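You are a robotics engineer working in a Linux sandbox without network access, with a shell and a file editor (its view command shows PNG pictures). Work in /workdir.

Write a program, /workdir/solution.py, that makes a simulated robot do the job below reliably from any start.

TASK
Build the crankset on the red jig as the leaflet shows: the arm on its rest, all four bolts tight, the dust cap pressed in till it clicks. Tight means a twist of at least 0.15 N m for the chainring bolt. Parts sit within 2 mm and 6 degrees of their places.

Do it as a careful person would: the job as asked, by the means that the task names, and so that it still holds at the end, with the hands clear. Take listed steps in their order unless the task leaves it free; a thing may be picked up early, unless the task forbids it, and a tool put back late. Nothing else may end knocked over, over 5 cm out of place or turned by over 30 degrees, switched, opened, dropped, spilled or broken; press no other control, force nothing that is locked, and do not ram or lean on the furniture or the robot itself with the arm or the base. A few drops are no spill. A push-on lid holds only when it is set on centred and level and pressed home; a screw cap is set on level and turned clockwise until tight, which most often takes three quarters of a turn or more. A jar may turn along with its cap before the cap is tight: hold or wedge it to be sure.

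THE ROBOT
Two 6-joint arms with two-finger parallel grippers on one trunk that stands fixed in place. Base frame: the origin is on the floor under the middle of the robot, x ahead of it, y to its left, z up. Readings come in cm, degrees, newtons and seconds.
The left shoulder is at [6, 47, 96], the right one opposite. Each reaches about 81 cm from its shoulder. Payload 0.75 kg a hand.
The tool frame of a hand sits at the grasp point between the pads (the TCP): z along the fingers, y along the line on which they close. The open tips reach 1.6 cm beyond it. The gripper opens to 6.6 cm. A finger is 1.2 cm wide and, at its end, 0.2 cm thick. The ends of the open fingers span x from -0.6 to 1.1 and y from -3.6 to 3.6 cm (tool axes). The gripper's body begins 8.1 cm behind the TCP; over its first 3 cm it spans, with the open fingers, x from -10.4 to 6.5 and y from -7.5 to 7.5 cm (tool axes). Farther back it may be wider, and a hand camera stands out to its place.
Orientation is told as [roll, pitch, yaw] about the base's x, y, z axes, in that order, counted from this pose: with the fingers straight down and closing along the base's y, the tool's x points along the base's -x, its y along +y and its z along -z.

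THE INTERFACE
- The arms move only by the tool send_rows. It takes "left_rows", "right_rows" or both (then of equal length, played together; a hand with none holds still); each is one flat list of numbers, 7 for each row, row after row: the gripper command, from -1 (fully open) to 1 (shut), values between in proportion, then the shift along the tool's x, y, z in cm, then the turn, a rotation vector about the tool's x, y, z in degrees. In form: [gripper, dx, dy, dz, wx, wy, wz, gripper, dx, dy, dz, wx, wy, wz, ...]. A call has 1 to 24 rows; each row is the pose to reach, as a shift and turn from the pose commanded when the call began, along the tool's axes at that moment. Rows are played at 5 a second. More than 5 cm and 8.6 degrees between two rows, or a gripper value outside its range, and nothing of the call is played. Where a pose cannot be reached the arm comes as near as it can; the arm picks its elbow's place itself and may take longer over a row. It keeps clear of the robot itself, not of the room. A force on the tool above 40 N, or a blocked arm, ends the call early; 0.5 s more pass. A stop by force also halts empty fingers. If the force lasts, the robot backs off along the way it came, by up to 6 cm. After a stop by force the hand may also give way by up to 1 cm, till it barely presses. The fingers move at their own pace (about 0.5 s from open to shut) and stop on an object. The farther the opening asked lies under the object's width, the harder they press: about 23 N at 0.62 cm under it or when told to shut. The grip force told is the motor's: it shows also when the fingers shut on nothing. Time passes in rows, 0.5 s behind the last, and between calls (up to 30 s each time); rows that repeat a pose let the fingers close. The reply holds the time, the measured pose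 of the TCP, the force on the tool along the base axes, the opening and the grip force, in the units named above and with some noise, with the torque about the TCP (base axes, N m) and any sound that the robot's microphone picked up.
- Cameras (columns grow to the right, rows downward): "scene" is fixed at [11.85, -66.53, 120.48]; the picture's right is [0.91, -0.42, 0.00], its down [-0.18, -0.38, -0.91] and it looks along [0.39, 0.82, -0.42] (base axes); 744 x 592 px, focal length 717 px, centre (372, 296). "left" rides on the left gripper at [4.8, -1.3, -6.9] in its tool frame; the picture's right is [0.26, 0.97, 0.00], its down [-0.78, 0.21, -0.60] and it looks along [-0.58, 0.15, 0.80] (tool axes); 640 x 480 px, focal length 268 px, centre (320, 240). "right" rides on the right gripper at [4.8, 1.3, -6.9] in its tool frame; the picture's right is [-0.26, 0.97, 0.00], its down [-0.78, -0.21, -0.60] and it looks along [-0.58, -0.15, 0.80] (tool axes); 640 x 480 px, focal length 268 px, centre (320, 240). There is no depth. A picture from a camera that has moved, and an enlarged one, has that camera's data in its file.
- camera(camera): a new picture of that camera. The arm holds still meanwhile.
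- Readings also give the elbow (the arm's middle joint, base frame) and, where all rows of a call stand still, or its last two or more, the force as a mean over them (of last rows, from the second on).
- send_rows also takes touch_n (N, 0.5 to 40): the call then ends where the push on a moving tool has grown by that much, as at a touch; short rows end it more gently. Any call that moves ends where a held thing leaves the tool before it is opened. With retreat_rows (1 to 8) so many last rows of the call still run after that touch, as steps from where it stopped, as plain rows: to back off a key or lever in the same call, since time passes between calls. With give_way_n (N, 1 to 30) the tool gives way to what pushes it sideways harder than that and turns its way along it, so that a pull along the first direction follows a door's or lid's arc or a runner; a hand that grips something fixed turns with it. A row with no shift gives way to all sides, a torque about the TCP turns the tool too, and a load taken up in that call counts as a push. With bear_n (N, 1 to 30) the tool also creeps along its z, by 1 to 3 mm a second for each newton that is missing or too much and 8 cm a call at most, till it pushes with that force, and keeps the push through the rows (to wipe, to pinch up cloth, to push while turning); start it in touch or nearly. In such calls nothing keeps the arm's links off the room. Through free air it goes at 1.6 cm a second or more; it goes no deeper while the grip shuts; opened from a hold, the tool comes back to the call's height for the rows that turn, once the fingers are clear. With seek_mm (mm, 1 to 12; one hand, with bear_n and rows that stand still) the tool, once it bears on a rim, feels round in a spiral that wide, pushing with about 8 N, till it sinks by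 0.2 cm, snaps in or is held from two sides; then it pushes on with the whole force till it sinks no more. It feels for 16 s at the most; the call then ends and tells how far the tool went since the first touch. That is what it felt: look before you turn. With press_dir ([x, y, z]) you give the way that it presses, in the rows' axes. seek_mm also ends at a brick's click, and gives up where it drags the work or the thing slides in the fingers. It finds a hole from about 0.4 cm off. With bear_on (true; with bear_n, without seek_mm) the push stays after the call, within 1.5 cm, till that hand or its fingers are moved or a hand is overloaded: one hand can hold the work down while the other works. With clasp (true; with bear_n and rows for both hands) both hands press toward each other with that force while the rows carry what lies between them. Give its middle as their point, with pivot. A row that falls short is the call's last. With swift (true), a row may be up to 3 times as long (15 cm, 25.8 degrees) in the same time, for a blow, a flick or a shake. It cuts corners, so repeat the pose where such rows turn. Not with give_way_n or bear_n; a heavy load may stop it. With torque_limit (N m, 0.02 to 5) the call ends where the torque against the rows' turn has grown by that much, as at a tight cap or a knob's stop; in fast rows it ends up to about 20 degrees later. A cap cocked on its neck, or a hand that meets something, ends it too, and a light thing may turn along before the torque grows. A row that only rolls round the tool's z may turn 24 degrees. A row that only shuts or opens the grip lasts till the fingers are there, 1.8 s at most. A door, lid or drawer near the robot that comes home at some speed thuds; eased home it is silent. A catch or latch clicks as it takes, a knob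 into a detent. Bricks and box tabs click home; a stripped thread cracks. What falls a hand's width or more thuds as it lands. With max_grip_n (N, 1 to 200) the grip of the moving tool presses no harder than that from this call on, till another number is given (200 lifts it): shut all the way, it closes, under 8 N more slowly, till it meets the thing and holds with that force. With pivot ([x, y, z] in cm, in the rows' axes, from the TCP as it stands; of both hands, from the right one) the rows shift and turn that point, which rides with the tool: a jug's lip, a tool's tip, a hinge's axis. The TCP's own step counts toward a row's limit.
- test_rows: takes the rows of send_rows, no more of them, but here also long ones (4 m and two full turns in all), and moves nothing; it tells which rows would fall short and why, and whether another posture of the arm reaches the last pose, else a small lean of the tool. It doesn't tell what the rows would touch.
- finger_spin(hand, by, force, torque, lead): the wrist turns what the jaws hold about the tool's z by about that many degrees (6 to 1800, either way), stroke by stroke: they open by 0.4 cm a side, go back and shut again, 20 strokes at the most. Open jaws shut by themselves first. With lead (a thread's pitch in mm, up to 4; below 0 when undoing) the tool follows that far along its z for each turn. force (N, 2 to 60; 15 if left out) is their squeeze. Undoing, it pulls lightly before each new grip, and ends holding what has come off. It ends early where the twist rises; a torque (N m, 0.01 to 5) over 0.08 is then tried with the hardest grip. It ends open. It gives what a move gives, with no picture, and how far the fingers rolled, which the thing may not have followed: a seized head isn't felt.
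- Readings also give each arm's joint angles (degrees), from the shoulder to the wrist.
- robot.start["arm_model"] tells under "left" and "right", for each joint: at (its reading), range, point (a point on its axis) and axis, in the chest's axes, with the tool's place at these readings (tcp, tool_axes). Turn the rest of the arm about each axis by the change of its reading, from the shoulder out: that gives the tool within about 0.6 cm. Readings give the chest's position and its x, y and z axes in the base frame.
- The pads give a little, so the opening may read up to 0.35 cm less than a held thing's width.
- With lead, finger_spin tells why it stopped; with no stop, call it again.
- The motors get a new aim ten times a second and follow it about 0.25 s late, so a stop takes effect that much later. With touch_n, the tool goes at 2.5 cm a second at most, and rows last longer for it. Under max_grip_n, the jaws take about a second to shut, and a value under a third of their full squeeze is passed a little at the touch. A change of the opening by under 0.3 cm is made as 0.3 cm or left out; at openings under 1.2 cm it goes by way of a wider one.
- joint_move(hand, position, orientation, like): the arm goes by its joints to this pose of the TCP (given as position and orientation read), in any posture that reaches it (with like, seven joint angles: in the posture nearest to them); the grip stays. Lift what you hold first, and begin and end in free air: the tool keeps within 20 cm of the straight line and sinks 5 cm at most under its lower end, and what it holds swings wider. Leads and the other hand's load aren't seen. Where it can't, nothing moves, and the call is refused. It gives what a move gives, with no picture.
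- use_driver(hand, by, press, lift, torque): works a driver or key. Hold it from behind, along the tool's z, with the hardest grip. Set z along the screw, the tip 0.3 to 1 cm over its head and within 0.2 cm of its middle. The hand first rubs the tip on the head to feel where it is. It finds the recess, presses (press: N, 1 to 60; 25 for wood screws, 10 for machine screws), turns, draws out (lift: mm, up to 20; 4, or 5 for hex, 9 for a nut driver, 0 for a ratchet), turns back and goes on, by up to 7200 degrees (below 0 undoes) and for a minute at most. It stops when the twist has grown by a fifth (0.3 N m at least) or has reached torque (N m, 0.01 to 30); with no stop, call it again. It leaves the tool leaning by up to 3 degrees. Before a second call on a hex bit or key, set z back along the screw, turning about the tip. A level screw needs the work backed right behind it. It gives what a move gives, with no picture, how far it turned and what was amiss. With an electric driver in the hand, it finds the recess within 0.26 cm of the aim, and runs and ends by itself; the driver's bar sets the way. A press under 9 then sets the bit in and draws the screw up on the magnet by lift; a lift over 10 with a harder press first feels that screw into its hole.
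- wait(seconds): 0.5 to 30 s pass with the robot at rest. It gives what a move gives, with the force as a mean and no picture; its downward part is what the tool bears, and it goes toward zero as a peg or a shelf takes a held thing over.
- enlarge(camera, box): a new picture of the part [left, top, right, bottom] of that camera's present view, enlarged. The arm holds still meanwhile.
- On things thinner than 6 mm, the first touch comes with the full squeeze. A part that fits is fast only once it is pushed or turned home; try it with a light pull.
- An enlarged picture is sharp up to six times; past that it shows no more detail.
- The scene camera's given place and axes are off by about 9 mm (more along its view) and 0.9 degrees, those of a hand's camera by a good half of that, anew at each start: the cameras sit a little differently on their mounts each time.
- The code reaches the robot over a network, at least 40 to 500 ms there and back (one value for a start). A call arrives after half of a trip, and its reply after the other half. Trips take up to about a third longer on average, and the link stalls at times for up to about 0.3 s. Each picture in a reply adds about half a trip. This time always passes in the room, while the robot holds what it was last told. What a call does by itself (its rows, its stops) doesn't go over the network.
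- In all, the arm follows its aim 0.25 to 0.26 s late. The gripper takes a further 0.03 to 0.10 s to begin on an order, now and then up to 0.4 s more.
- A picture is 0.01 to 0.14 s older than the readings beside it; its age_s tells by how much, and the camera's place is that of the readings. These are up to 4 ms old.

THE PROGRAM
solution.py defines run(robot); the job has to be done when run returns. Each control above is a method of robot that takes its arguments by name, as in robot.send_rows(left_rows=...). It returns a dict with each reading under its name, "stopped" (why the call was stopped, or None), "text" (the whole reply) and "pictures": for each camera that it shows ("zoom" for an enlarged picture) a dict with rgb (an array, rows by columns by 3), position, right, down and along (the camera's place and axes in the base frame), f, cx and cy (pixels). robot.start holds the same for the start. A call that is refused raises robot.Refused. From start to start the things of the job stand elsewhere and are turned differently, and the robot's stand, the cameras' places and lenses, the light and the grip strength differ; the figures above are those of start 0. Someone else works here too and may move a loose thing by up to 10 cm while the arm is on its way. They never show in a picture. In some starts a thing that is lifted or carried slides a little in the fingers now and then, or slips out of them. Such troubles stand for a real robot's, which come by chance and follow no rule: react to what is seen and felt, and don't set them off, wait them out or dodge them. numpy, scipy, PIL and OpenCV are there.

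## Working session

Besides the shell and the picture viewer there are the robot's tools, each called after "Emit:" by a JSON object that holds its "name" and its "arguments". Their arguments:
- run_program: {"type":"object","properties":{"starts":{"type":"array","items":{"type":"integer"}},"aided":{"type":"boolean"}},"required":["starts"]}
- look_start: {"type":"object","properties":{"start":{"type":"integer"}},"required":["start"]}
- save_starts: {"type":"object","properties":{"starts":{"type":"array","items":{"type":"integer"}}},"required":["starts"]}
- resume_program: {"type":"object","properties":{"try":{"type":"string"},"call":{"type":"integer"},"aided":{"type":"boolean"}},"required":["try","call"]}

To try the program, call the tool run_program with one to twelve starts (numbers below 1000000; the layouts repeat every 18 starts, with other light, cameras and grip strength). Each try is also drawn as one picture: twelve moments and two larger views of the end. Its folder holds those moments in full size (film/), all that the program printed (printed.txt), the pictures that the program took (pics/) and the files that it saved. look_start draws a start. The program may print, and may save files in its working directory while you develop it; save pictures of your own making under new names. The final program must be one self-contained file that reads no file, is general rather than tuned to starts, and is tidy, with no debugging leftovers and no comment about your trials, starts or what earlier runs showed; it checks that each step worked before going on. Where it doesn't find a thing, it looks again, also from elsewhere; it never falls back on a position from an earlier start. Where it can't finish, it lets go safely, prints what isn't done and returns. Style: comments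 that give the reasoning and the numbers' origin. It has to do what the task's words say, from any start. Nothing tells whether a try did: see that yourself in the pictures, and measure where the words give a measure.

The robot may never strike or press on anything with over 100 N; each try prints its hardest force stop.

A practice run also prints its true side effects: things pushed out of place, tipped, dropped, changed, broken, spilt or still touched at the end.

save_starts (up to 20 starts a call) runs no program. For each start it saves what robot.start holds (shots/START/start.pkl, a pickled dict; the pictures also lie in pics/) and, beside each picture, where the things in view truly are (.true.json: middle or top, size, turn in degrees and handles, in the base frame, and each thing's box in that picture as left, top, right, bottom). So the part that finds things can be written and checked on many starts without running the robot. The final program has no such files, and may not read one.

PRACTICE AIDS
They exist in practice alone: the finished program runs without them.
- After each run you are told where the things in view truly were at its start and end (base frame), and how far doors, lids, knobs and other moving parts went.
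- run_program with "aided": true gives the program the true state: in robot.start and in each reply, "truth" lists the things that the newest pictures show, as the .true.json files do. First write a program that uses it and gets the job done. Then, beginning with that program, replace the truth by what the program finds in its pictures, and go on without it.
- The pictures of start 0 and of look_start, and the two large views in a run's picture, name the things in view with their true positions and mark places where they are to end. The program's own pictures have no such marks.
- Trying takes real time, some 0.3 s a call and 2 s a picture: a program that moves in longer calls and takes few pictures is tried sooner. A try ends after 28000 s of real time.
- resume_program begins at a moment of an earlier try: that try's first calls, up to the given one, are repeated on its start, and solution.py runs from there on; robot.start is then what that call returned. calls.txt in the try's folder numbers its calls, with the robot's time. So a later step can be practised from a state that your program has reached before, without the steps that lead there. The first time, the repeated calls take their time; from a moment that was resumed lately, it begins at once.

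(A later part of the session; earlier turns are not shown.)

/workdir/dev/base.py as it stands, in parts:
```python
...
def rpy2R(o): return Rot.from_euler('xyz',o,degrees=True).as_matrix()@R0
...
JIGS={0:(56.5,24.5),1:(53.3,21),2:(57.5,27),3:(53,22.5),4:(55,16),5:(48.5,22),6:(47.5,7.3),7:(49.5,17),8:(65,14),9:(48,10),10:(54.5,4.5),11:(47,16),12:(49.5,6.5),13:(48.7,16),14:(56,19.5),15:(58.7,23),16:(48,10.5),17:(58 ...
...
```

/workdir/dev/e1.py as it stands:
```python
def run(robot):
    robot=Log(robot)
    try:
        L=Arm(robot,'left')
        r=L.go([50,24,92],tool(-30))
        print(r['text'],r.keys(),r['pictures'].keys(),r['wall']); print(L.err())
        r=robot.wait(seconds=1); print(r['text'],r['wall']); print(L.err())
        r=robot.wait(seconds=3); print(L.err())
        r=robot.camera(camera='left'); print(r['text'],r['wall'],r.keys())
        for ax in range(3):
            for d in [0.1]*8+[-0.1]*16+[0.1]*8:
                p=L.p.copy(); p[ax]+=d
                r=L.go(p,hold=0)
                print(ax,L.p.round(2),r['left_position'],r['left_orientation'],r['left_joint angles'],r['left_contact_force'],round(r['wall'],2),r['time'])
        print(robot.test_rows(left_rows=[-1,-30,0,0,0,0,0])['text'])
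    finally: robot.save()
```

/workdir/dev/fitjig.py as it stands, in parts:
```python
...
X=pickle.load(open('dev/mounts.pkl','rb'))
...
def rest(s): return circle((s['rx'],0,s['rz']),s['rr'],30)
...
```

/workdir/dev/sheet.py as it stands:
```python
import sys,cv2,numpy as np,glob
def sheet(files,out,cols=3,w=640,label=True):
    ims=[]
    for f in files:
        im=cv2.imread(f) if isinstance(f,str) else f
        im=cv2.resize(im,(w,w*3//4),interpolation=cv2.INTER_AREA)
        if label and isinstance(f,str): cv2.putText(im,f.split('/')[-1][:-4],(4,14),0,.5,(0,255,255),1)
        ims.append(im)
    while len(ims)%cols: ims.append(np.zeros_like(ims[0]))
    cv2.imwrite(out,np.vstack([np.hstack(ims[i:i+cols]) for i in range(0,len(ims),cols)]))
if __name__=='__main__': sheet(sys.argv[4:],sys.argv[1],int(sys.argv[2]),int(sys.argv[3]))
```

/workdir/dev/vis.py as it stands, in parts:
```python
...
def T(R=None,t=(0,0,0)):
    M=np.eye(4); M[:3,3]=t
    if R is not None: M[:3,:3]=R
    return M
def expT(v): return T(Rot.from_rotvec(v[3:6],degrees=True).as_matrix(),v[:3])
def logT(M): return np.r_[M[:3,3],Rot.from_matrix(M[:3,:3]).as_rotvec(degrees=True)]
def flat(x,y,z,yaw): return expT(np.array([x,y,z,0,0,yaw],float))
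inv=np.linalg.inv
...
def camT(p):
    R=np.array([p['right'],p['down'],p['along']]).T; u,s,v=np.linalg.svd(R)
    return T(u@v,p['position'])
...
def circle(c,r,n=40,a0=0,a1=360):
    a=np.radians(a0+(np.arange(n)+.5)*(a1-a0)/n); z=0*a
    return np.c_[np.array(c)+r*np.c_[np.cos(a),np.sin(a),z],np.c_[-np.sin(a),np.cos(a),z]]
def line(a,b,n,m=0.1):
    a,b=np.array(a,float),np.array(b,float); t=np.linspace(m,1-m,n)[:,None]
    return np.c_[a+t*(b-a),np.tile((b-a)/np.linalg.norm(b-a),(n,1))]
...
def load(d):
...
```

View /tmp/a.png

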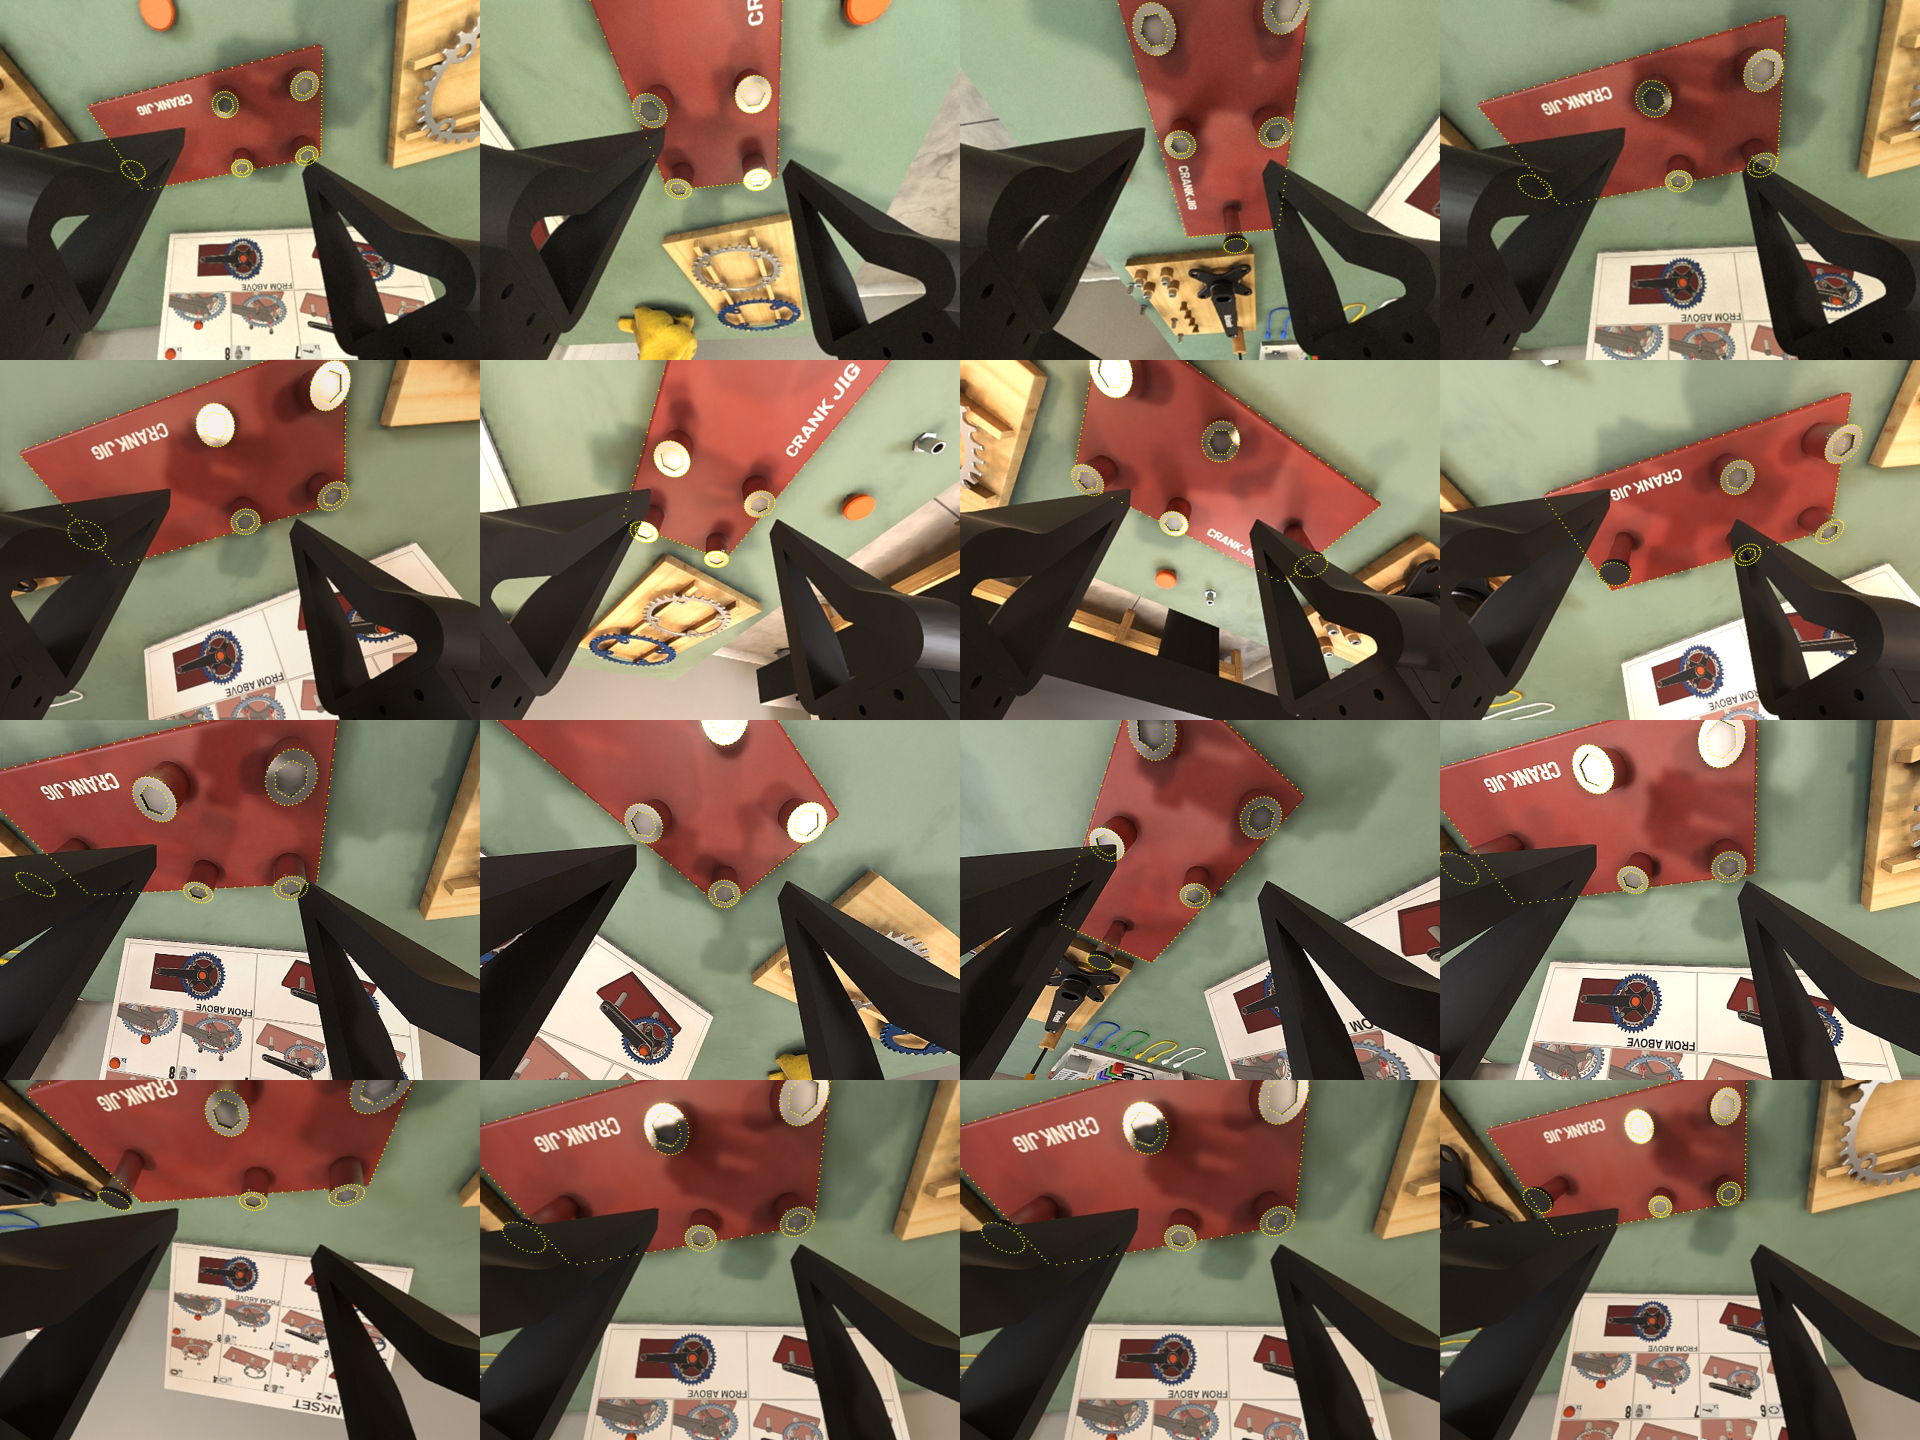

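```bash
cd /workdir; python3 dev/fitfing.py | sed -n 3,4p
cat > dev/kin.py <<'EOF'
import sys; sys.path.insert(0,'dev')
from vis import *
from base import rpy2R,JIGS
np.set_printoptions(precision=2,suppress=True,linewidth=160)
D=pickle.load(open('dev/jigposes.pkl','rb')); X=pickle.load(open('dev/mounts.pkl','rb'))
def mount(side):
    sg=1 if side=='right' else -1
    c=np.array([4.8,1.28*sg,-6.92]); a=np.array([-.58,-.153*sg,.80]); a/=np.linalg.norm(a); r=np.array([-.257*sg,.966,0]); r-=a*(r@a); r/=np.linalg.norm(r)
    return T(np.c_[r,np.cross(a,r),a],c)
if __name__=='__main__':
  for k in (0,7):
    print('start',k)
    Tr=[T(rpy2R(p['read']['left_orientation']),p['read']['left_position']) for p,M in D[k]]
    Tj=[inv(M)@X[(k,'left')] for p,M in D[k]]
    def res(v): return np.concatenate([(flat(v[0],v[1],74,v[2])@b)[:2,3]-a[:2,3] for a,b in zip(Tr,Tj)]+[[.1*(v[2]+89)]])
    v=least_squares(res,[*JIGS[k],-90]).x; print(v)
    for (p,M),a,b in zip(D[k],Tr,Tj):
        W=flat(v[0],v[1],74,v[2])@b
        print(np.array(p['read']['left_joint angles'])[[0,1,3,4,5,6]],'dp',W[:3,3]-a[:3,3],'dr',logT(W@inv(a))[3:],'tool',logT(inv(a)@W)[3:], (inv(a)@camT(p))[:3,3])
EOF
python3 dev/kin.py
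```

```text
{'xa': 0.78, 'xb': -0.15, 'za': 1.6, 'zb': 1.597, 'xc': -2.297, 'ya': 0.244, 'xa2': 0.816, 'xd': 1.681, 'yd': 1.968, 'yc': 0.594, 'y0': 0.0}
[-0.    -0.004  0.031  0.022 -0.041 -0.06 ] [0.423 0.345 0.505 0.305 0.306 0.312] [0.94 0.77 1.08 0.85 0.78 0.82]
start 0
[ 57.99  26.47 -89.92]
[24.7 40.1 59.8  0.5 80.4  0. ] dp [-0.01 -0.04 -0.01] dr [ 0.64 -0.53 -3.29] tool [-0.81 -0.18  3.29] [ 4.68 -1.32 -6.89]
[24.2 47.3 56.2  0.5 77.1 -0.8] dp [ 0.02  0.01 -0.03] dr [ 0.57 -0.47 -3.37] tool [-0.74 -0.16  3.36] [ 4.74 -1.26 -6.86]
[25.3 33.2 85.4  0.5 47.6  0.1] dp [-0.02 -0.02 -0.  ] dr [ 1.18 -0.71 -3.37] tool [-0.53 -0.11  3.6 ] [ 4.75 -1.27 -6.85]
[25.3 25.3 99.3  0.6 26.6  0.1] dp [-0.1  -0.07  0.01] dr [ 1.82 -0.99 -3.23] tool [-0.26 -0.1   3.82] [ 4.77 -1.29 -6.84]
[24.1 47.2 56.3  0.3 76.7 53.7] dp [ 0.02 -0.01 -0.06] dr [ 0.41 -0.57 -3.29] tool [-0.09 -0.7   3.29] [ 4.77 -1.32 -6.85]
[24.1 47.5 55.8  0.3 76.9 93.7] dp [ 0.03  0.01 -0.05] dr [ 0.36 -0.68 -3.41] tool [ 0.49 -0.59  3.42] [ 4.81 -1.31 -6.84]
[ 24.1  47.5  55.9   0.3  76.5 133.8] dp [ 0.03  0.03 -0.04] dr [ 0.3  -0.75 -3.37] tool [ 0.8  -0.04  3.37] [ 4.82 -1.3  -6.85]
[24.1 47.6 55.8  0.3 77.  54.3] dp [ 0.03  0.01 -0.04] dr [ 0.4  -0.58 -3.36] tool [-0.07 -0.71  3.36] [ 4.74 -1.31 -6.86]
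[24.1 47.6 55.7  0.4 77.  -0.7] dp [ 0.02  0.01 -0.03] dr [ 0.52 -0.47 -3.41] tool [-0.68 -0.19  3.41] [ 4.72 -1.27 -6.86]
[ 24.1  47.6  55.6   0.4  76.9 -45.9] dp [-0.   -0.   -0.04] dr [ 0.73 -0.59 -3.39] tool [-0.79  0.51  3.39] [ 4.73 -1.24 -6.87]
[ 24.1  47.7  55.6   0.4  76.9 -85.9] dp [ 0.01  0.   -0.02] dr [ 0.75 -0.57 -3.39] tool [-0.26  0.91  3.39] [ 4.75 -1.21 -6.87]
[  24.1   47.7   55.6    0.4   77.1 -136. ] dp [-0.01  0.01 -0.03] dr [ 0.66 -0.73 -3.38] tool [0.4  0.91 3.37] [ 4.8  -1.21 -6.87]
[ 24.1  47.7  55.7   0.4  76.7 -46.2] dp [ 0.    0.01 -0.03] dr [ 0.74 -0.57 -3.37] tool [-0.77  0.52  3.37] [ 4.73 -1.23 -6.87]
[24.1 47.7 55.7  0.4 76.7 -1.4] dp [-0.04  0.03 -0.02] dr [ 0.58 -0.26 -3.17] tool [-0.64  0.03  3.17] [ 4.78 -1.29 -6.88]
[21.1 35.  80.9  0.4 65.3 -4. ] dp [-0.03  0.02 -0.01] dr [ 0.48 -0.29 -3.45] tool [-0.63 -0.04  3.43] [ 4.77 -1.3  -6.85]
[24.  47.2 56.3  0.4 76.9 -1.3] dp [ 0.03  0.01 -0.02] dr [ 0.59 -0.45 -3.39] tool [-0.74 -0.13  3.38] [ 4.73 -1.29 -6.88]
[31.3 44.  64.7  0.4 72.7  5.9] dp [ 0.02 -0.01 -0.01] dr [ 0.48 -0.37 -3.38] tool [-0.67 -0.12  3.36] [ 4.72 -1.25 -6.88]
[24.  47.4 56.1  0.4 76.9 -0.9] dp [ 0.04 -0.   -0.01] dr [ 0.51 -0.46 -3.37] tool [-0.67 -0.19  3.37] [ 4.74 -1.27 -6.88]
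[24.  46.3 43.8  0.4 91.8 -0.9] dp [-0.03 -0.   -0.02] dr [ 0.48 -0.58 -3.06] tool [-0.77 -0.3   3.04] [ 4.73 -1.3  -6.91]
start 7
[ 48.07  16.18 -88.79]
[35.8 34.2 70.   0.1 76.3 11. ] dp [-0.11 -0.14 -0.07] dr [-3.5   2.16  0.61] tool [ 4.09  0.51 -0.58] [ 4.72 -1.28 -6.82]
[34.7 41.3 67.3  0.1 72.   9.7] dp [-0.02 -0.07  0.01] dr [-3.33  2.32  0.94] tool [ 4.01  0.7  -0.91] [ 4.73 -1.31 -6.88]
[37.8 29.7 91.6 -4.  45.4 15.2] dp [ 0.08  0.22 -0.05] dr [-2.16  1.98  1.85] tool [ 2.28  0.87 -2.46] [ 4.79 -1.28 -6.87]
[ 39.3  22.2 104.4 -15.8  26.3  26.9] dp [ 0.28  0.59 -0.16] dr [-1.3   1.66  2.36] tool [ 0.51  0.96 -2.97] [ 4.76 -1.3  -6.85]
[34.5 41.5 66.9  0.1 71.7 64.2] dp [ 0.    0.01 -0.02] dr [-3.77  2.11  0.93] tool [ 2.23  3.7  -0.92] [ 4.74 -1.33 -6.85]
[ 34.6  41.7  66.4   0.3  72.  104.4] dp [-0.01  0.01  0.02] dr [-3.98  1.99  0.91] tool [-0.49  4.42 -0.9 ] [ 4.8  -1.3  -6.87]
[ 34.6  41.7  66.4   0.3  71.9 144.3] dp [-0.01  0.    0.02] dr [-3.81  1.79  0.88] tool [-2.98  2.98 -0.88] [ 4.8  -1.28 -6.89]
[34.6 41.7 66.5  0.3 71.8 64.8] dp [ 0.    0.01 -0.  ] dr [-3.81  2.17  0.85] tool [ 2.2   3.79 -0.85] [ 4.76 -1.33 -6.85]
[34.6 41.8 66.5  0.3 71.8  9.8] dp [ 0.01 -0.04 -0.01] dr [-3.39  2.28  0.72] tool [ 4.03  0.66 -0.72] [ 4.73 -1.27 -6.88]
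[ 34.6  41.8  66.5   0.3  72.  -35.3] dp [-0.01 -0.04  0.01] dr [-3.12  2.15  0.9 ] tool [ 3.09 -2.19 -0.88] [ 4.74 -1.23 -6.86]
[ 34.6  41.8  66.4   0.3  72.  -75.3] dp [-0.02 -0.04  0.01] dr [-3.08  1.93  0.91] tool [ 0.77 -3.55 -0.9 ] [ 4.75 -1.23 -6.86]
[  34.6   41.8   66.4    0.3   71.7 -125.4] dp [-0.02 -0.04  0.01] dr [-3.19  1.65  0.86] tool [-2.43 -2.65 -0.85] [ 4.76 -1.2  -6.87]
[ 34.6  41.8  66.4   0.3  71.9 -35.6] dp [-0.03 -0.05  0.03] dr [-3.07  2.07  0.83] tool [ 2.99 -2.18 -0.82] [ 4.72 -1.27 -6.88]
[34.6 41.9 66.4  0.3 71.9  9.5] dp [-0.02 -0.04  0.02] dr [-3.38  2.29  0.88] tool [ 4.03  0.64 -0.87] [ 4.77 -1.29 -6.89]
[33.1 30.4 89.3  0.2 61.5  8.1] dp [-0.12 -0.08  0.09] dr [-3.96  2.69  1.49] tool [ 4.75  0.77 -1.4 ] [ 4.73 -1.31 -6.87]
[34.5 41.5 66.5  0.3 72.   9.4] dp [-0.01 -0.03  0.  ] dr [-3.39  2.32  0.89] tool [ 4.05  0.67 -0.89] [ 4.76 -1.28 -6.85]
[42.6 41.2 69.3  0.2 70.7 17.2] dp [ 0.07 -0.12  0.  ] dr [-3.07  2.71  0.99] tool [ 3.95  1.15 -0.91] [ 4.75 -1.27 -6.86]
[34.7 41.2 67.   0.2 71.9  9.8] dp [-0.   -0.03  0.  ] dr [-3.39  2.29  0.88] tool [ 4.04  0.66 -0.88] [ 4.73 -1.28 -6.88]
[34.7 39.  56.8  0.2 86.   9.8] dp [-0.07 -0.11 -0.02] dr [-3.68  2.43 -0.05] tool [4.35 0.66 0.18] [ 4.71 -1.32 -6.9 ]
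```

```bash
cd /workdir; cat > dev/kin2.py <<'EOF'
import sys; sys.path.insert(0,'dev')
from kin import *
def R_(ax,a): return expT(np.r_[0,0,0,np.eye(3)[ax]*a])
FIX=T(np.array([[0,0,1],[0,1,0],[-1,0,0.]]))
def chain(q,sy):
    F=[];M=T(None,(6,sy,96))
    for ax,a,t in zip((2,1,1,0,1,0),q+np.array([0,0,-90,0,0,0]),((0,0,0),(6,0,30),(20,0,0),(10,0,0),(10.5,0,0),(9.47,0,0))):
        F.append((M[:3,3].copy(),M[:3,ax].copy())); M=M@R_(ax,a)@T(None,t)
    return M@FIX,F
def fk(q,sy): return chain(q,sy)[0]
def ik(M,sy):
    w=M[:3,3]-19.97*M[:3,2]-(6,sy,96); a=np.degrees(np.arctan2(w[1],w[0])); r=np.hypot(*w[:2]); d=np.linalg.norm(w); L1=np.hypot(6,30)
    bend=np.degrees(np.arccos(np.clip((d*d-L1*L1-900)/(60*L1),-1,1))); k=np.degrees(np.arctan2(6,30))
    s=np.degrees(np.arctan2(r,w[2])-np.arctan2(30*np.sin(np.radians(bend)),L1+30*np.cos(np.radians(bend))))-k; e=bend+k
    W=(inv(R_(2,a)@R_(1,s+e-90))@M@inv(FIX))[:3,:3]
    return np.r_[a,s,e,Rot.from_matrix(W).as_euler('XYX',degrees=True)]
def tau(q,sy):
    M,F=chain(q,sy); C=[(1,(F[1][0]+F[2][0])/2,.8),(2,(F[2][0]+F[4][0])/2,.75),(5,ap(M,(-.8,0,-11)),.8)]
    return np.array([sum(m*np.cross(c-p,(0,0,-.0981))@ax for l,c,m in C if l>=j) for j,(p,ax) in enumerate(F)])
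if __name__=='__main__':
 for mode in('off','off+c','off+c+geo'):
  for k in (0,5,7,13):
    Q=[ik(T(rpy2R(p['read']['left_orientation']),p['read']['left_position']),47) for p,M in D[k]]
    Q=[ik(camT(p)@inv(mount('left')),47) for p,M in D[k]]
    TA=[tau(q,47) for q in Q]
    def res(v,raw=False):
        o=[]
        for q,t,(p,M) in zip(Q,TA,D[k]):
            W=flat(v[0],v[1],74,v[2])@inv(M)@X[(k,'left')]@expT(v[9:15]); P=expT(np.r_[0,0,v[21:24],0]*[1,1,1,1,1,1])@fk(q+v[3:9]+v[15:21]*t,47)
            o.append(np.r_[W[:3,3]-P[:3,3],logT(W@inv(P))[3:]])
        o=np.array(o)
        if raw: return o
        return np.r_[(o/[.02,.02,.02,.08,.08,.08]).ravel(),v[3:9]/[1,1,1,3,3,3],v[9:15]/[.1,.1,.1,.3,.3,.3],v[15:21]/(1e-5 if mode=='off' else 1),v[21:24]/(1e-5 if 'geo' not in mode else .5)]
    v=least_squares(res,np.r_[JIGS[k],-90,np.zeros(21)],loss='soft_l1').x; o=res(v,1)
    print(mode,k,'jig',v[:3],'dq',v[3:9],'mount',v[9:15],'c',v[16:21],v[21:],'\n    rms',(o**2).mean(0)**.5*[10,10,10,1,1,1],'max',np.abs(o).max(0)*[10,10,10,1,1,1])
EOF
python3 dev/kin2.py
```

```text
off 0 jig [ 58.2   26.63 -89.68] dq [ 0.01 -0.05  0.11  0.75 -0.38  2.83] mount [ 0.01  0.02  0.05 -0.04  0.05 -0.02] c [-0. -0. -0.  0.  0.] [-0.  0. -0.] 
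    rms [0.2  0.12 0.11 0.05 0.07 0.05] max [0.54 0.32 0.31 0.16 0.14 0.1 ]
off 5 jig [ 47.95  29.1  -86.76] dq [ 2.09  0.35 -0.37  3.56  3.99  3.32] mount [ 0.    0.01  0.01 -0.2   0.16 -0.02] c [-0.  0.  0. -0.  0.] [-0. -0.  0.] 
    rms [4.98 3.07 2.46 1.78 3.1  1.93] max [15.77 13.18  9.88  5.75  9.68  7.48]
off 7 jig [ 47.34  15.13 -91.22] dq [ 0.07 -0.26  0.26 -4.16 -0.23  2.89] mount [ 0.02  0.01 -0.08 -0.06 -0.13 -0.02] c [-0.  0. -0.  0.  0.] [-0.  0. -0.] 
    rms [0.19 0.29 0.3  0.2  0.17 0.04] max [0.63 1.05 1.12 0.81 0.67 0.12]
off 13 jig [ 49.25  17.23 -89.34] dq [-0.01  0.02 -0.17  2.84 -2.12 -0.34] mount [ 0.02  0.02 -0.    0.    0.06  0.  ] c [-0.  0. -0.  0.  0.] [-0. -0.  0.] 
    rms [0.13 0.15 0.19 0.06 0.06 0.06] max [0.3  0.28 0.5  0.14 0.13 0.23]
off+c 0 jig [ 58.22  26.63 -89.73] dq [ 0.02 -0.16  0.08  0.74 -0.28  2.9 ] mount [ 0.02  0.02 -0.   -0.04  0.08 -0.02] c [ 0.01 -0.02  0.2   0.5   0.01] [-0.  0. -0.] 
    rms [0.19 0.12 0.11 0.04 0.06 0.05] max [0.5  0.33 0.33 0.07 0.13 0.1 ]
off+c 5 jig [ 47.95  28.83 -87.08] dq [ 1.81  1.31 -1.34  3.53  3.93  3.37] mount [ 0.01  0.    0.14 -0.18  0.14 -0.02] c [-0.1   0.24  0.16 -0.43  0.01] [ 0. -0.  0.] 
    rms [4.9  3.04 2.47 1.78 3.11 1.93] max [15.5  13.05  9.96  5.74  9.68  7.47]
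off+c 7 jig [ 47.28  15.12 -91.28] dq [ 0.02 -0.52 -0.18 -4.16 -0.24  2.91] mount [ 0.03  0.01 -0.14 -0.07 -0.1  -0.02] c [0.01 0.18 0.39 0.5  0.01] [-0.  0. -0.] 
    rms [0.17 0.31 0.24 0.19 0.18 0.03] max [0.52 1.22 0.9  0.77 0.74 0.12]
off+c 13 jig [ 49.24  17.24 -89.35] dq [-0.01 -0.04 -0.37  2.84 -2.13 -0.33] mount [ 0.02  0.02 -0.02 -0.    0.07  0.  ] c [0.   0.07 0.14 0.2  0.01] [-0. -0.  0.] 
    rms [0.12 0.16 0.18 0.06 0.07 0.06] max [0.27 0.28 0.42 0.14 0.14 0.23]
off+c+geo 0 jig [ 58.27  26.33 -89.73] dq [ 0.02 -0.63  0.2   0.6  -0.16  2.94] mount [ 0.02  0.02  0.   -0.05  0.08 -0.02] c [ 0.04 -0.05  0.25  0.56  0.01] [-0.27  0.18  0.05] 
    rms [0.15 0.1  0.11 0.03 0.06 0.05] max [0.35 0.23 0.35 0.08 0.14 0.13]
off+c+geo 5 jig [ 48.39  28.59 -87.16] dq [ 1.72  0.93 -1.28  3.57  3.92  3.35] mount [ 0.01  0.    0.11 -0.17  0.15 -0.02] c [-0.09  0.24  0.16 -0.32  0.01] [-0.04  0.12  0.29] 
    rms [4.92 3.05 2.47 1.78 3.11 1.93] max [15.57 13.08  9.96  5.72  9.68  7.47]
off+c+geo 7 jig [ 46.8   15.24 -91.29] dq [ 0.01 -0.24 -0.17 -4.25 -0.19  2.94] mount [ 0.03  0.01 -0.09 -0.08 -0.11 -0.02] c [0.02 0.15 0.37 0.37 0.01] [-0.03 -0.09 -0.29] 
    rms [0.16 0.31 0.25 0.19 0.18 0.04] max [0.47 1.23 0.88 0.76 0.73 0.13]
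off+c+geo 13 jig [ 49.34  17.3  -89.35] dq [-0.01 -0.25 -0.28  2.9  -2.03 -0.35] mount [ 0.02  0.02 -0.   -0.    0.07  0.  ] c [0.02 0.04 0.13 0.25 0.01] [-0.06 -0.03  0.06] 
    rms [0.12 0.16 0.18 0.06 0.07 0.06] max [0.26 0.32 0.46 0.14 0.14 0.23]
```

```bash
cd /workdir; cat > /tmp/t.py <<'EOF'
import sys; sys.path.insert(0,'dev')
from kin2 import *
for k in (5,7):
    Q=[ik(camT(p)@inv(mount('left')),47) for p,M in D[k]]
    def res(v,raw=False):
        o=[]
        for q,(p,M) in zip(Q,D[k]):
            W=flat(v[0],v[1],74,v[2])@inv(M)@X[(k,'left')]@expT(v[9:15]); P=fk(q+v[3:9],47)
            o.append(np.r_[W[:3,3]-P[:3,3],logT(W@inv(P))[3:]])
        o=np.array(o)
        if raw: return o
        return np.r_[(o/[.02,.02,.02,.08,.08,.08]).ravel(),v[3:9]/[.3,.3,.3,3,3,3],v[9:15]/[.1,.1,.1,.3,.3,.3]]
    v=least_squares(res,np.r_[JIGS[k],-90,np.zeros(12)],loss='soft_l1').x; v=least_squares(res,v,loss='cauchy').x; o=res(v,1); print(v)
    for q,e,(p,M) in zip(Q,o,D[k]): print(q.round(0),e*[10,10,10,1,1,1],tau(q,47)[3:5],p['age_s'])
EOF
python3 /tmp/t.py; cat runs/004_start5/calls.txt | head -12
```

```text
[ 47.14  27.62 -88.84   0.     0.01   0.05   3.47   3.87   3.35   0.02   0.02  -0.07  -0.13   0.08  -0.01]
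[-32.  28.  81.  -0.  72.  -7.] [-0.29  0.07 -0.24 -0.07 -0.15 -0.  ] [-0.    0.05] 0.075
[-31.  34.  80.  -0.  66.  -6.] [-0.04 -0.04  0.02  0.01 -0.05  0.02] [-0.    0.06] 0.091
[-33.  24. 102.   3.  41. -10.] [ 0.   -0.23 -0.08  0.03  0.06 -0.01] [-0.03  0.22] 0.074
[-34.  16. 114.  12.  22. -20.] [-0.09 -0.49 -0.4  -0.02  0.08 -0.06] [-0.05  0.37] 0.076
[-31.  34.  80.  -0.  66. -60.] [-10.37 -13.03  -4.02   5.54  -8.     7.47] [-0.05  0.03] 0.102
[ -31.   35.   80.   -1.   66. -100.] [-11.74   0.13  -1.11   0.1   -5.52  -0.04] [-0.05 -0.01] 0.075
[ -31.   34.   80.   -0.   65. -140.] [-0.09  0.03  0.16 -0.06  0.04 -0.03] [-0.03 -0.05] 0.081
[-30.  35.  80.  -0.  66. -60.] [-16.06   2.82 -10.04  -5.47  -9.6   -3.87] [-0.04  0.03] 0.096
[-31.  35.  79.  -0.  66.  -5.] [-0.24  0.12  0.05 -0.01 -0.07  0.02] [-0.    0.06] 0.082
[-31.  35.  79.  -0.  66.  39.] [ 0.08  0.14 -0.07 -0.01  0.06  0.01] [0.04 0.05] 0.075
[-31.  35.  80.   0.  66.  79.] [ 0.02 -0.07 -0.01  0.05 -0.04 -0.02] [0.06 0.01] 0.09
[-31.  35.  80.   0.  66. 129.] [ 0.29  0.2  -0.   -0.07  0.19 -0.01] [ 0.04 -0.04] 0.073
[-31.  35.  80.  -0.  66.  40.] [ 0.08 -0.28  0.11  0.02  0.    0.01] [0.04 0.04] 0.085
[-30.  35.  79.  -0.  66.  -5.] [ 0.16 -0.06  0.13  0.01 -0.06  0.01] [-0.    0.06] 0.091
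[-28.  25.  99.  -0.  58.  -3.] [ 0.39 -0.12 -0.11  0.02 -0.02 -0.04] [0.   0.05] 0.074
[-30.  34.  80.  -0.  66.  -5.] [0.28 0.08 0.14 0.03 0.02 0.05] [-0.    0.06] 0.086
[-38.  33.  83.  -0.  64. -13.] [-0.1  -0.3   0.1  -0.06  0.08 -0.03] [-0.01  0.05] 0.083
[-30.  35.  80.  -0.  66.  -6.] [-0.03 -0.04 -0.05  0.01 -0.02  0.05] [-0.    0.06] 0.079
[-30.  31.  71.  -0.  80.  -6.] [-0.02  0.19 -0.71 -0.07  0.08  0.07] [-0.    0.04] 0.098
[ 47.34  15.06 -91.29   0.    -0.14   0.09  -4.14  -0.17   2.9    0.02   0.01  -0.05  -0.06  -0.12  -0.02]
[-36.  34.  70.  -0.  77. -11.] [-0.68 -0.09 -0.2  -0.11 -0.22  0.05] [-0.01  0.05] 0.03
[-35.  42.  67.  -0.  72. -10.] [ 0.01 -0.23 -0.05  0.01  0.   -0.  ] [-0.01  0.05] 0.022
[-38.  30.  91.   4.  46. -15.] [-0.02  0.17  0.07  0.09  0.01  0.05] [-0.04  0.22] 0.034
[-39.  22. 104.  16.  27. -27.] [ 0.05  0.51 -0.16  0.07  0.03  0.04] [-0.08  0.35] 0.026
[-34.  42.  67.  -0.  72. -64.] [-0.29  0.17 -0.12 -0.12 -0.06  0.01] [-0.05  0.03] 0.02
[ -35.   42.   67.   -1.   72. -104.] [ 0.05  0.15  0.12 -0.15 -0.04 -0.02] [-0.05 -0.02] 0.048
[ -35.   42.   67.   -0.   72. -144.] [ 0.12 -0.11 -0.15 -0.06  0.06 -0.02] [-0.03 -0.05] 0.019
[-35.  42.  66.  -0.  72. -65.] [-0.21  0.26  0.04 -0.16 -0.04 -0.03] [-0.05  0.02] 0.028
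[-35.  42.  66.  -0.  72. -10.] [-0.04 -0.09 -0.23 -0.01 -0.    0.01] [-0.01  0.06] 0.024
[-35.  42.  66.  -0.  72.  35.] [-0.18 -0.17  0.09  0.02 -0.02  0.01] [0.04 0.05] 0.029
[-35.  42.  66.  -0.  72.  75.] [ 0.03 -0.06  0.1   0.02  0.04  0.  ] [0.06 0.01] 0.034
[-35.  42.  67.  -0.  72. 125.] [ 0.21  0.06  0.05  0.06  0.08 -0.01] [ 0.05 -0.03] 0.04
[-35.  42.  66.  -0.  72.  35.] [-0.06 -0.    0.09  0.03 -0.03  0.01] [0.04 0.05] 0.049
[-35.  42.  66.  -0.  72.  -9.] [ 0.04 -0.3  -0.04  0.01  0.   -0.  ] [-0.01  0.06] 0.045
[-33.  31.  89.  -0.  62.  -8.] [ 0.09  1.14  1.06 -0.83  0.68 -0.12] [-0.01  0.05] 0.037
[-34.  42.  66.  -0.  72.  -9.] [ 0.1  -0.19  0.16  0.02  0.02  0.01] [-0.01  0.06] 0.039
[-43.  41.  69.  -0.  71. -17.] [ 0.03  0.07  0.12  0.04 -0.03 -0.01] [-0.01  0.04] 0.042
[-35.  41.  67.  -0.  72. -10.] [ 0.01  0.07 -0.11  0.   -0.05  0.02] [-0.01  0.06] 0.044
[-35.  39.  56.  -0.  86. -10.] [-0.14  0.01 -0.53 -0.15 -0.04 -0.01] [-0.01  0.04] 0.036
1 2.4 s send_rows
2 2.9 s camera
3 4.7 s send_rows
4 5.2 s camera
5 7.3 s send_rows
6 7.8 s camera
7 9.8 s send_rows
8 10.3 s camera
9 13.6 s send_rows
10 14.1 s camera
11 16.8 s send_rows
12 17.2 s camera
```

```bash
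cd /workdir
cat > /tmp/t.py <<'EOF'
import sys; sys.path.insert(0,'dev')
from kin2 import *
l=pickle.load(open('runs/003_start0/log.pkl','rb'))
rd=lambda r:T(rpy2R(r['left_orientation']),r['left_position'])
C=rd(l[0][2]); Q=[];QC=[]
for n,k,r in l[1:]:
    if n=='send_rows':
        C=C@expT(np.array(k['left_rows'][-6:]))
    if 'left_position' in r: Q.append(ik(rd(r),47)); QC.append(ik(C,47))
Q=np.array(Q);QC=np.array(QC)
im=np.full((900,1500,3),255,'u1')
for j in range(6):
    ox,oy=(j%3)*500,(j//3)*450; c=QC[:,j].mean(); s=min(200/np.abs(QC[:,j]-c).max(),600)
    cv2.line(im,(ox+50,oy+425),(ox+450,oy+25),(200,200,200))
    P=np.c_[ox+250+(QC[:,j]-c)*s,oy+225-(Q[:,j]-c)*s].astype(int)
    cv2.polylines(im,[P],False,(255,0,0)); [cv2.circle(im,tuple(p),2,(0,0,255),-1) for p in P]
    cv2.putText(im,f'j{j} half-range {200/s:.2f}',(ox+20,oy+20),0,.6,(0,0,0))
cv2.imwrite('/tmp/a.png',im)
for k in (0,5,7,13):
  l=pickle.load(open(f'runs/004_start{k}/log.pkl','rb'))
  C=rd(l[0][2]); q0=ik(C,47); E=[];Dq=[]
  for n,kw,r in l[1:]:
    if n=='send_rows' and 'left_rows' in kw:
        C=C@expT(np.array(kw['left_rows'][-6:])); q=ik(rd(r),47); E.append(ik(C,47)-q); Dq.append(q-q0); q0=q
  E=np.array(E);Dq=np.array(Dq)
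  for j in range(6): print(k,j,'+',E[Dq[:,j]>1,j][:7],'-',E[Dq[:,j]<-1,j][:7])
EOF
python3 /tmp/t.py
```

```text
0 0 + [-0.21  0.09  0.09 -0.01  0.17 -0.1  -0.15] - [-0.03 -0.06  0.12 -0.23]
0 1 + [ 0.08  0.1   0.19  0.17  0.03 -0.04 -0.12] - [-1.41 -1.34 -1.41 -1.67 -1.72 -0.22 -1.42]
0 2 + [0.66 0.57 0.57 0.77 0.51 0.34 0.22] - [-0.19 -0.19 -0.23 -0.21 -0.09  0.14 -0.56]
0 3 + [] - []
0 4 + [-0.13 -0.27 -0.24 -0.23  0.09  0.07 -0.02] - [-0.09 -0.41 -0.55 -0.42 -0.38 -0.47 -0.38]
0 5 + [0.11 0.35 0.33 0.15 0.16 0.1  0.04] - [-0.26 -0.3  -0.17 -0.24 -0.37 -0.25 -0.19]
5 0 + [-0.08  0.18  0.1  -0.03 -0.31] - [-0.14 -0.09 -0.05 -0.1 ]
5 1 + [0.03 0.26 0.15 0.47 0.17] - [-1.11 -0.94 -1.35 -1.67 -0.25]
5 2 + [ 0.52  0.44  0.86  0.41 -0.03] - [ 0.04 -0.09 -0.2  -0.58 -0.02  0.5 ]
5 3 + [0.62 0.49] - [0.15]
5 4 + [ 0.09  0.14 -0.12 -0.4 ] - [-0.64 -0.43 -0.45 -0.15 -0.38 -0.28  0.33]
5 5 + [-0.    0.03  0.2  -0.19  0.06  0.    0.31] - [-0.58 -0.32 -0.28 -0.46 -0.19 -0.43 -0.63]
7 0 + [-0.09  0.06 -0.06  0.08  0.19  0.16] - [-0.08 -0.09 -0.09  0.34]
7 1 + [0.79 0.39 0.15 0.09] - [-1.26 -1.14 -1.69 -1.61 -0.78]
7 2 + [0.57 0.34 0.87 0.72 0.37] - [-1.08 -0.6  -0.08  0.28 -0.23  0.03]
7 3 + [0.74 0.79] - [0.09]
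7 4 + [-0.11 -0.43 -0.25 -0.11] - [-0.19 -0.28 -0.5  -0.41 -0.25 -0.61  0.28]
7 5 + [0.19 0.13 0.23 0.35 0.13 0.12 0.07] - [-0.56 -0.51 -0.39 -0.17 -0.18 -0.15 -0.07]
13 0 + [-0.08 -0.05 -0.08  0.1  -0.13 -0.28] - [-0.21 -0.25 -0.27 -0.08]
13 1 + [0.25 0.35 0.29 0.74] - [-1.   -1.01 -1.16 -0.82 -0.53]
13 2 + [0.57 0.47 0.36 0.56 0.2  0.16] - [-0.27 -0.13 -1.03 -0.36 -1.42]
13 3 + [0.89 1.26] - [0.51]
13 4 + [-0.05  0.48  0.71] - [-0.43 -0.3  -0.31  0.   -0.14  0.45]
13 5 + [-0.08 -0.19 -0.06 -0.14 -0.09  0.04  0.07] - [-0.51 -0.91 -0.54 -0.65 -0.48 -0.54 -0.43]
```

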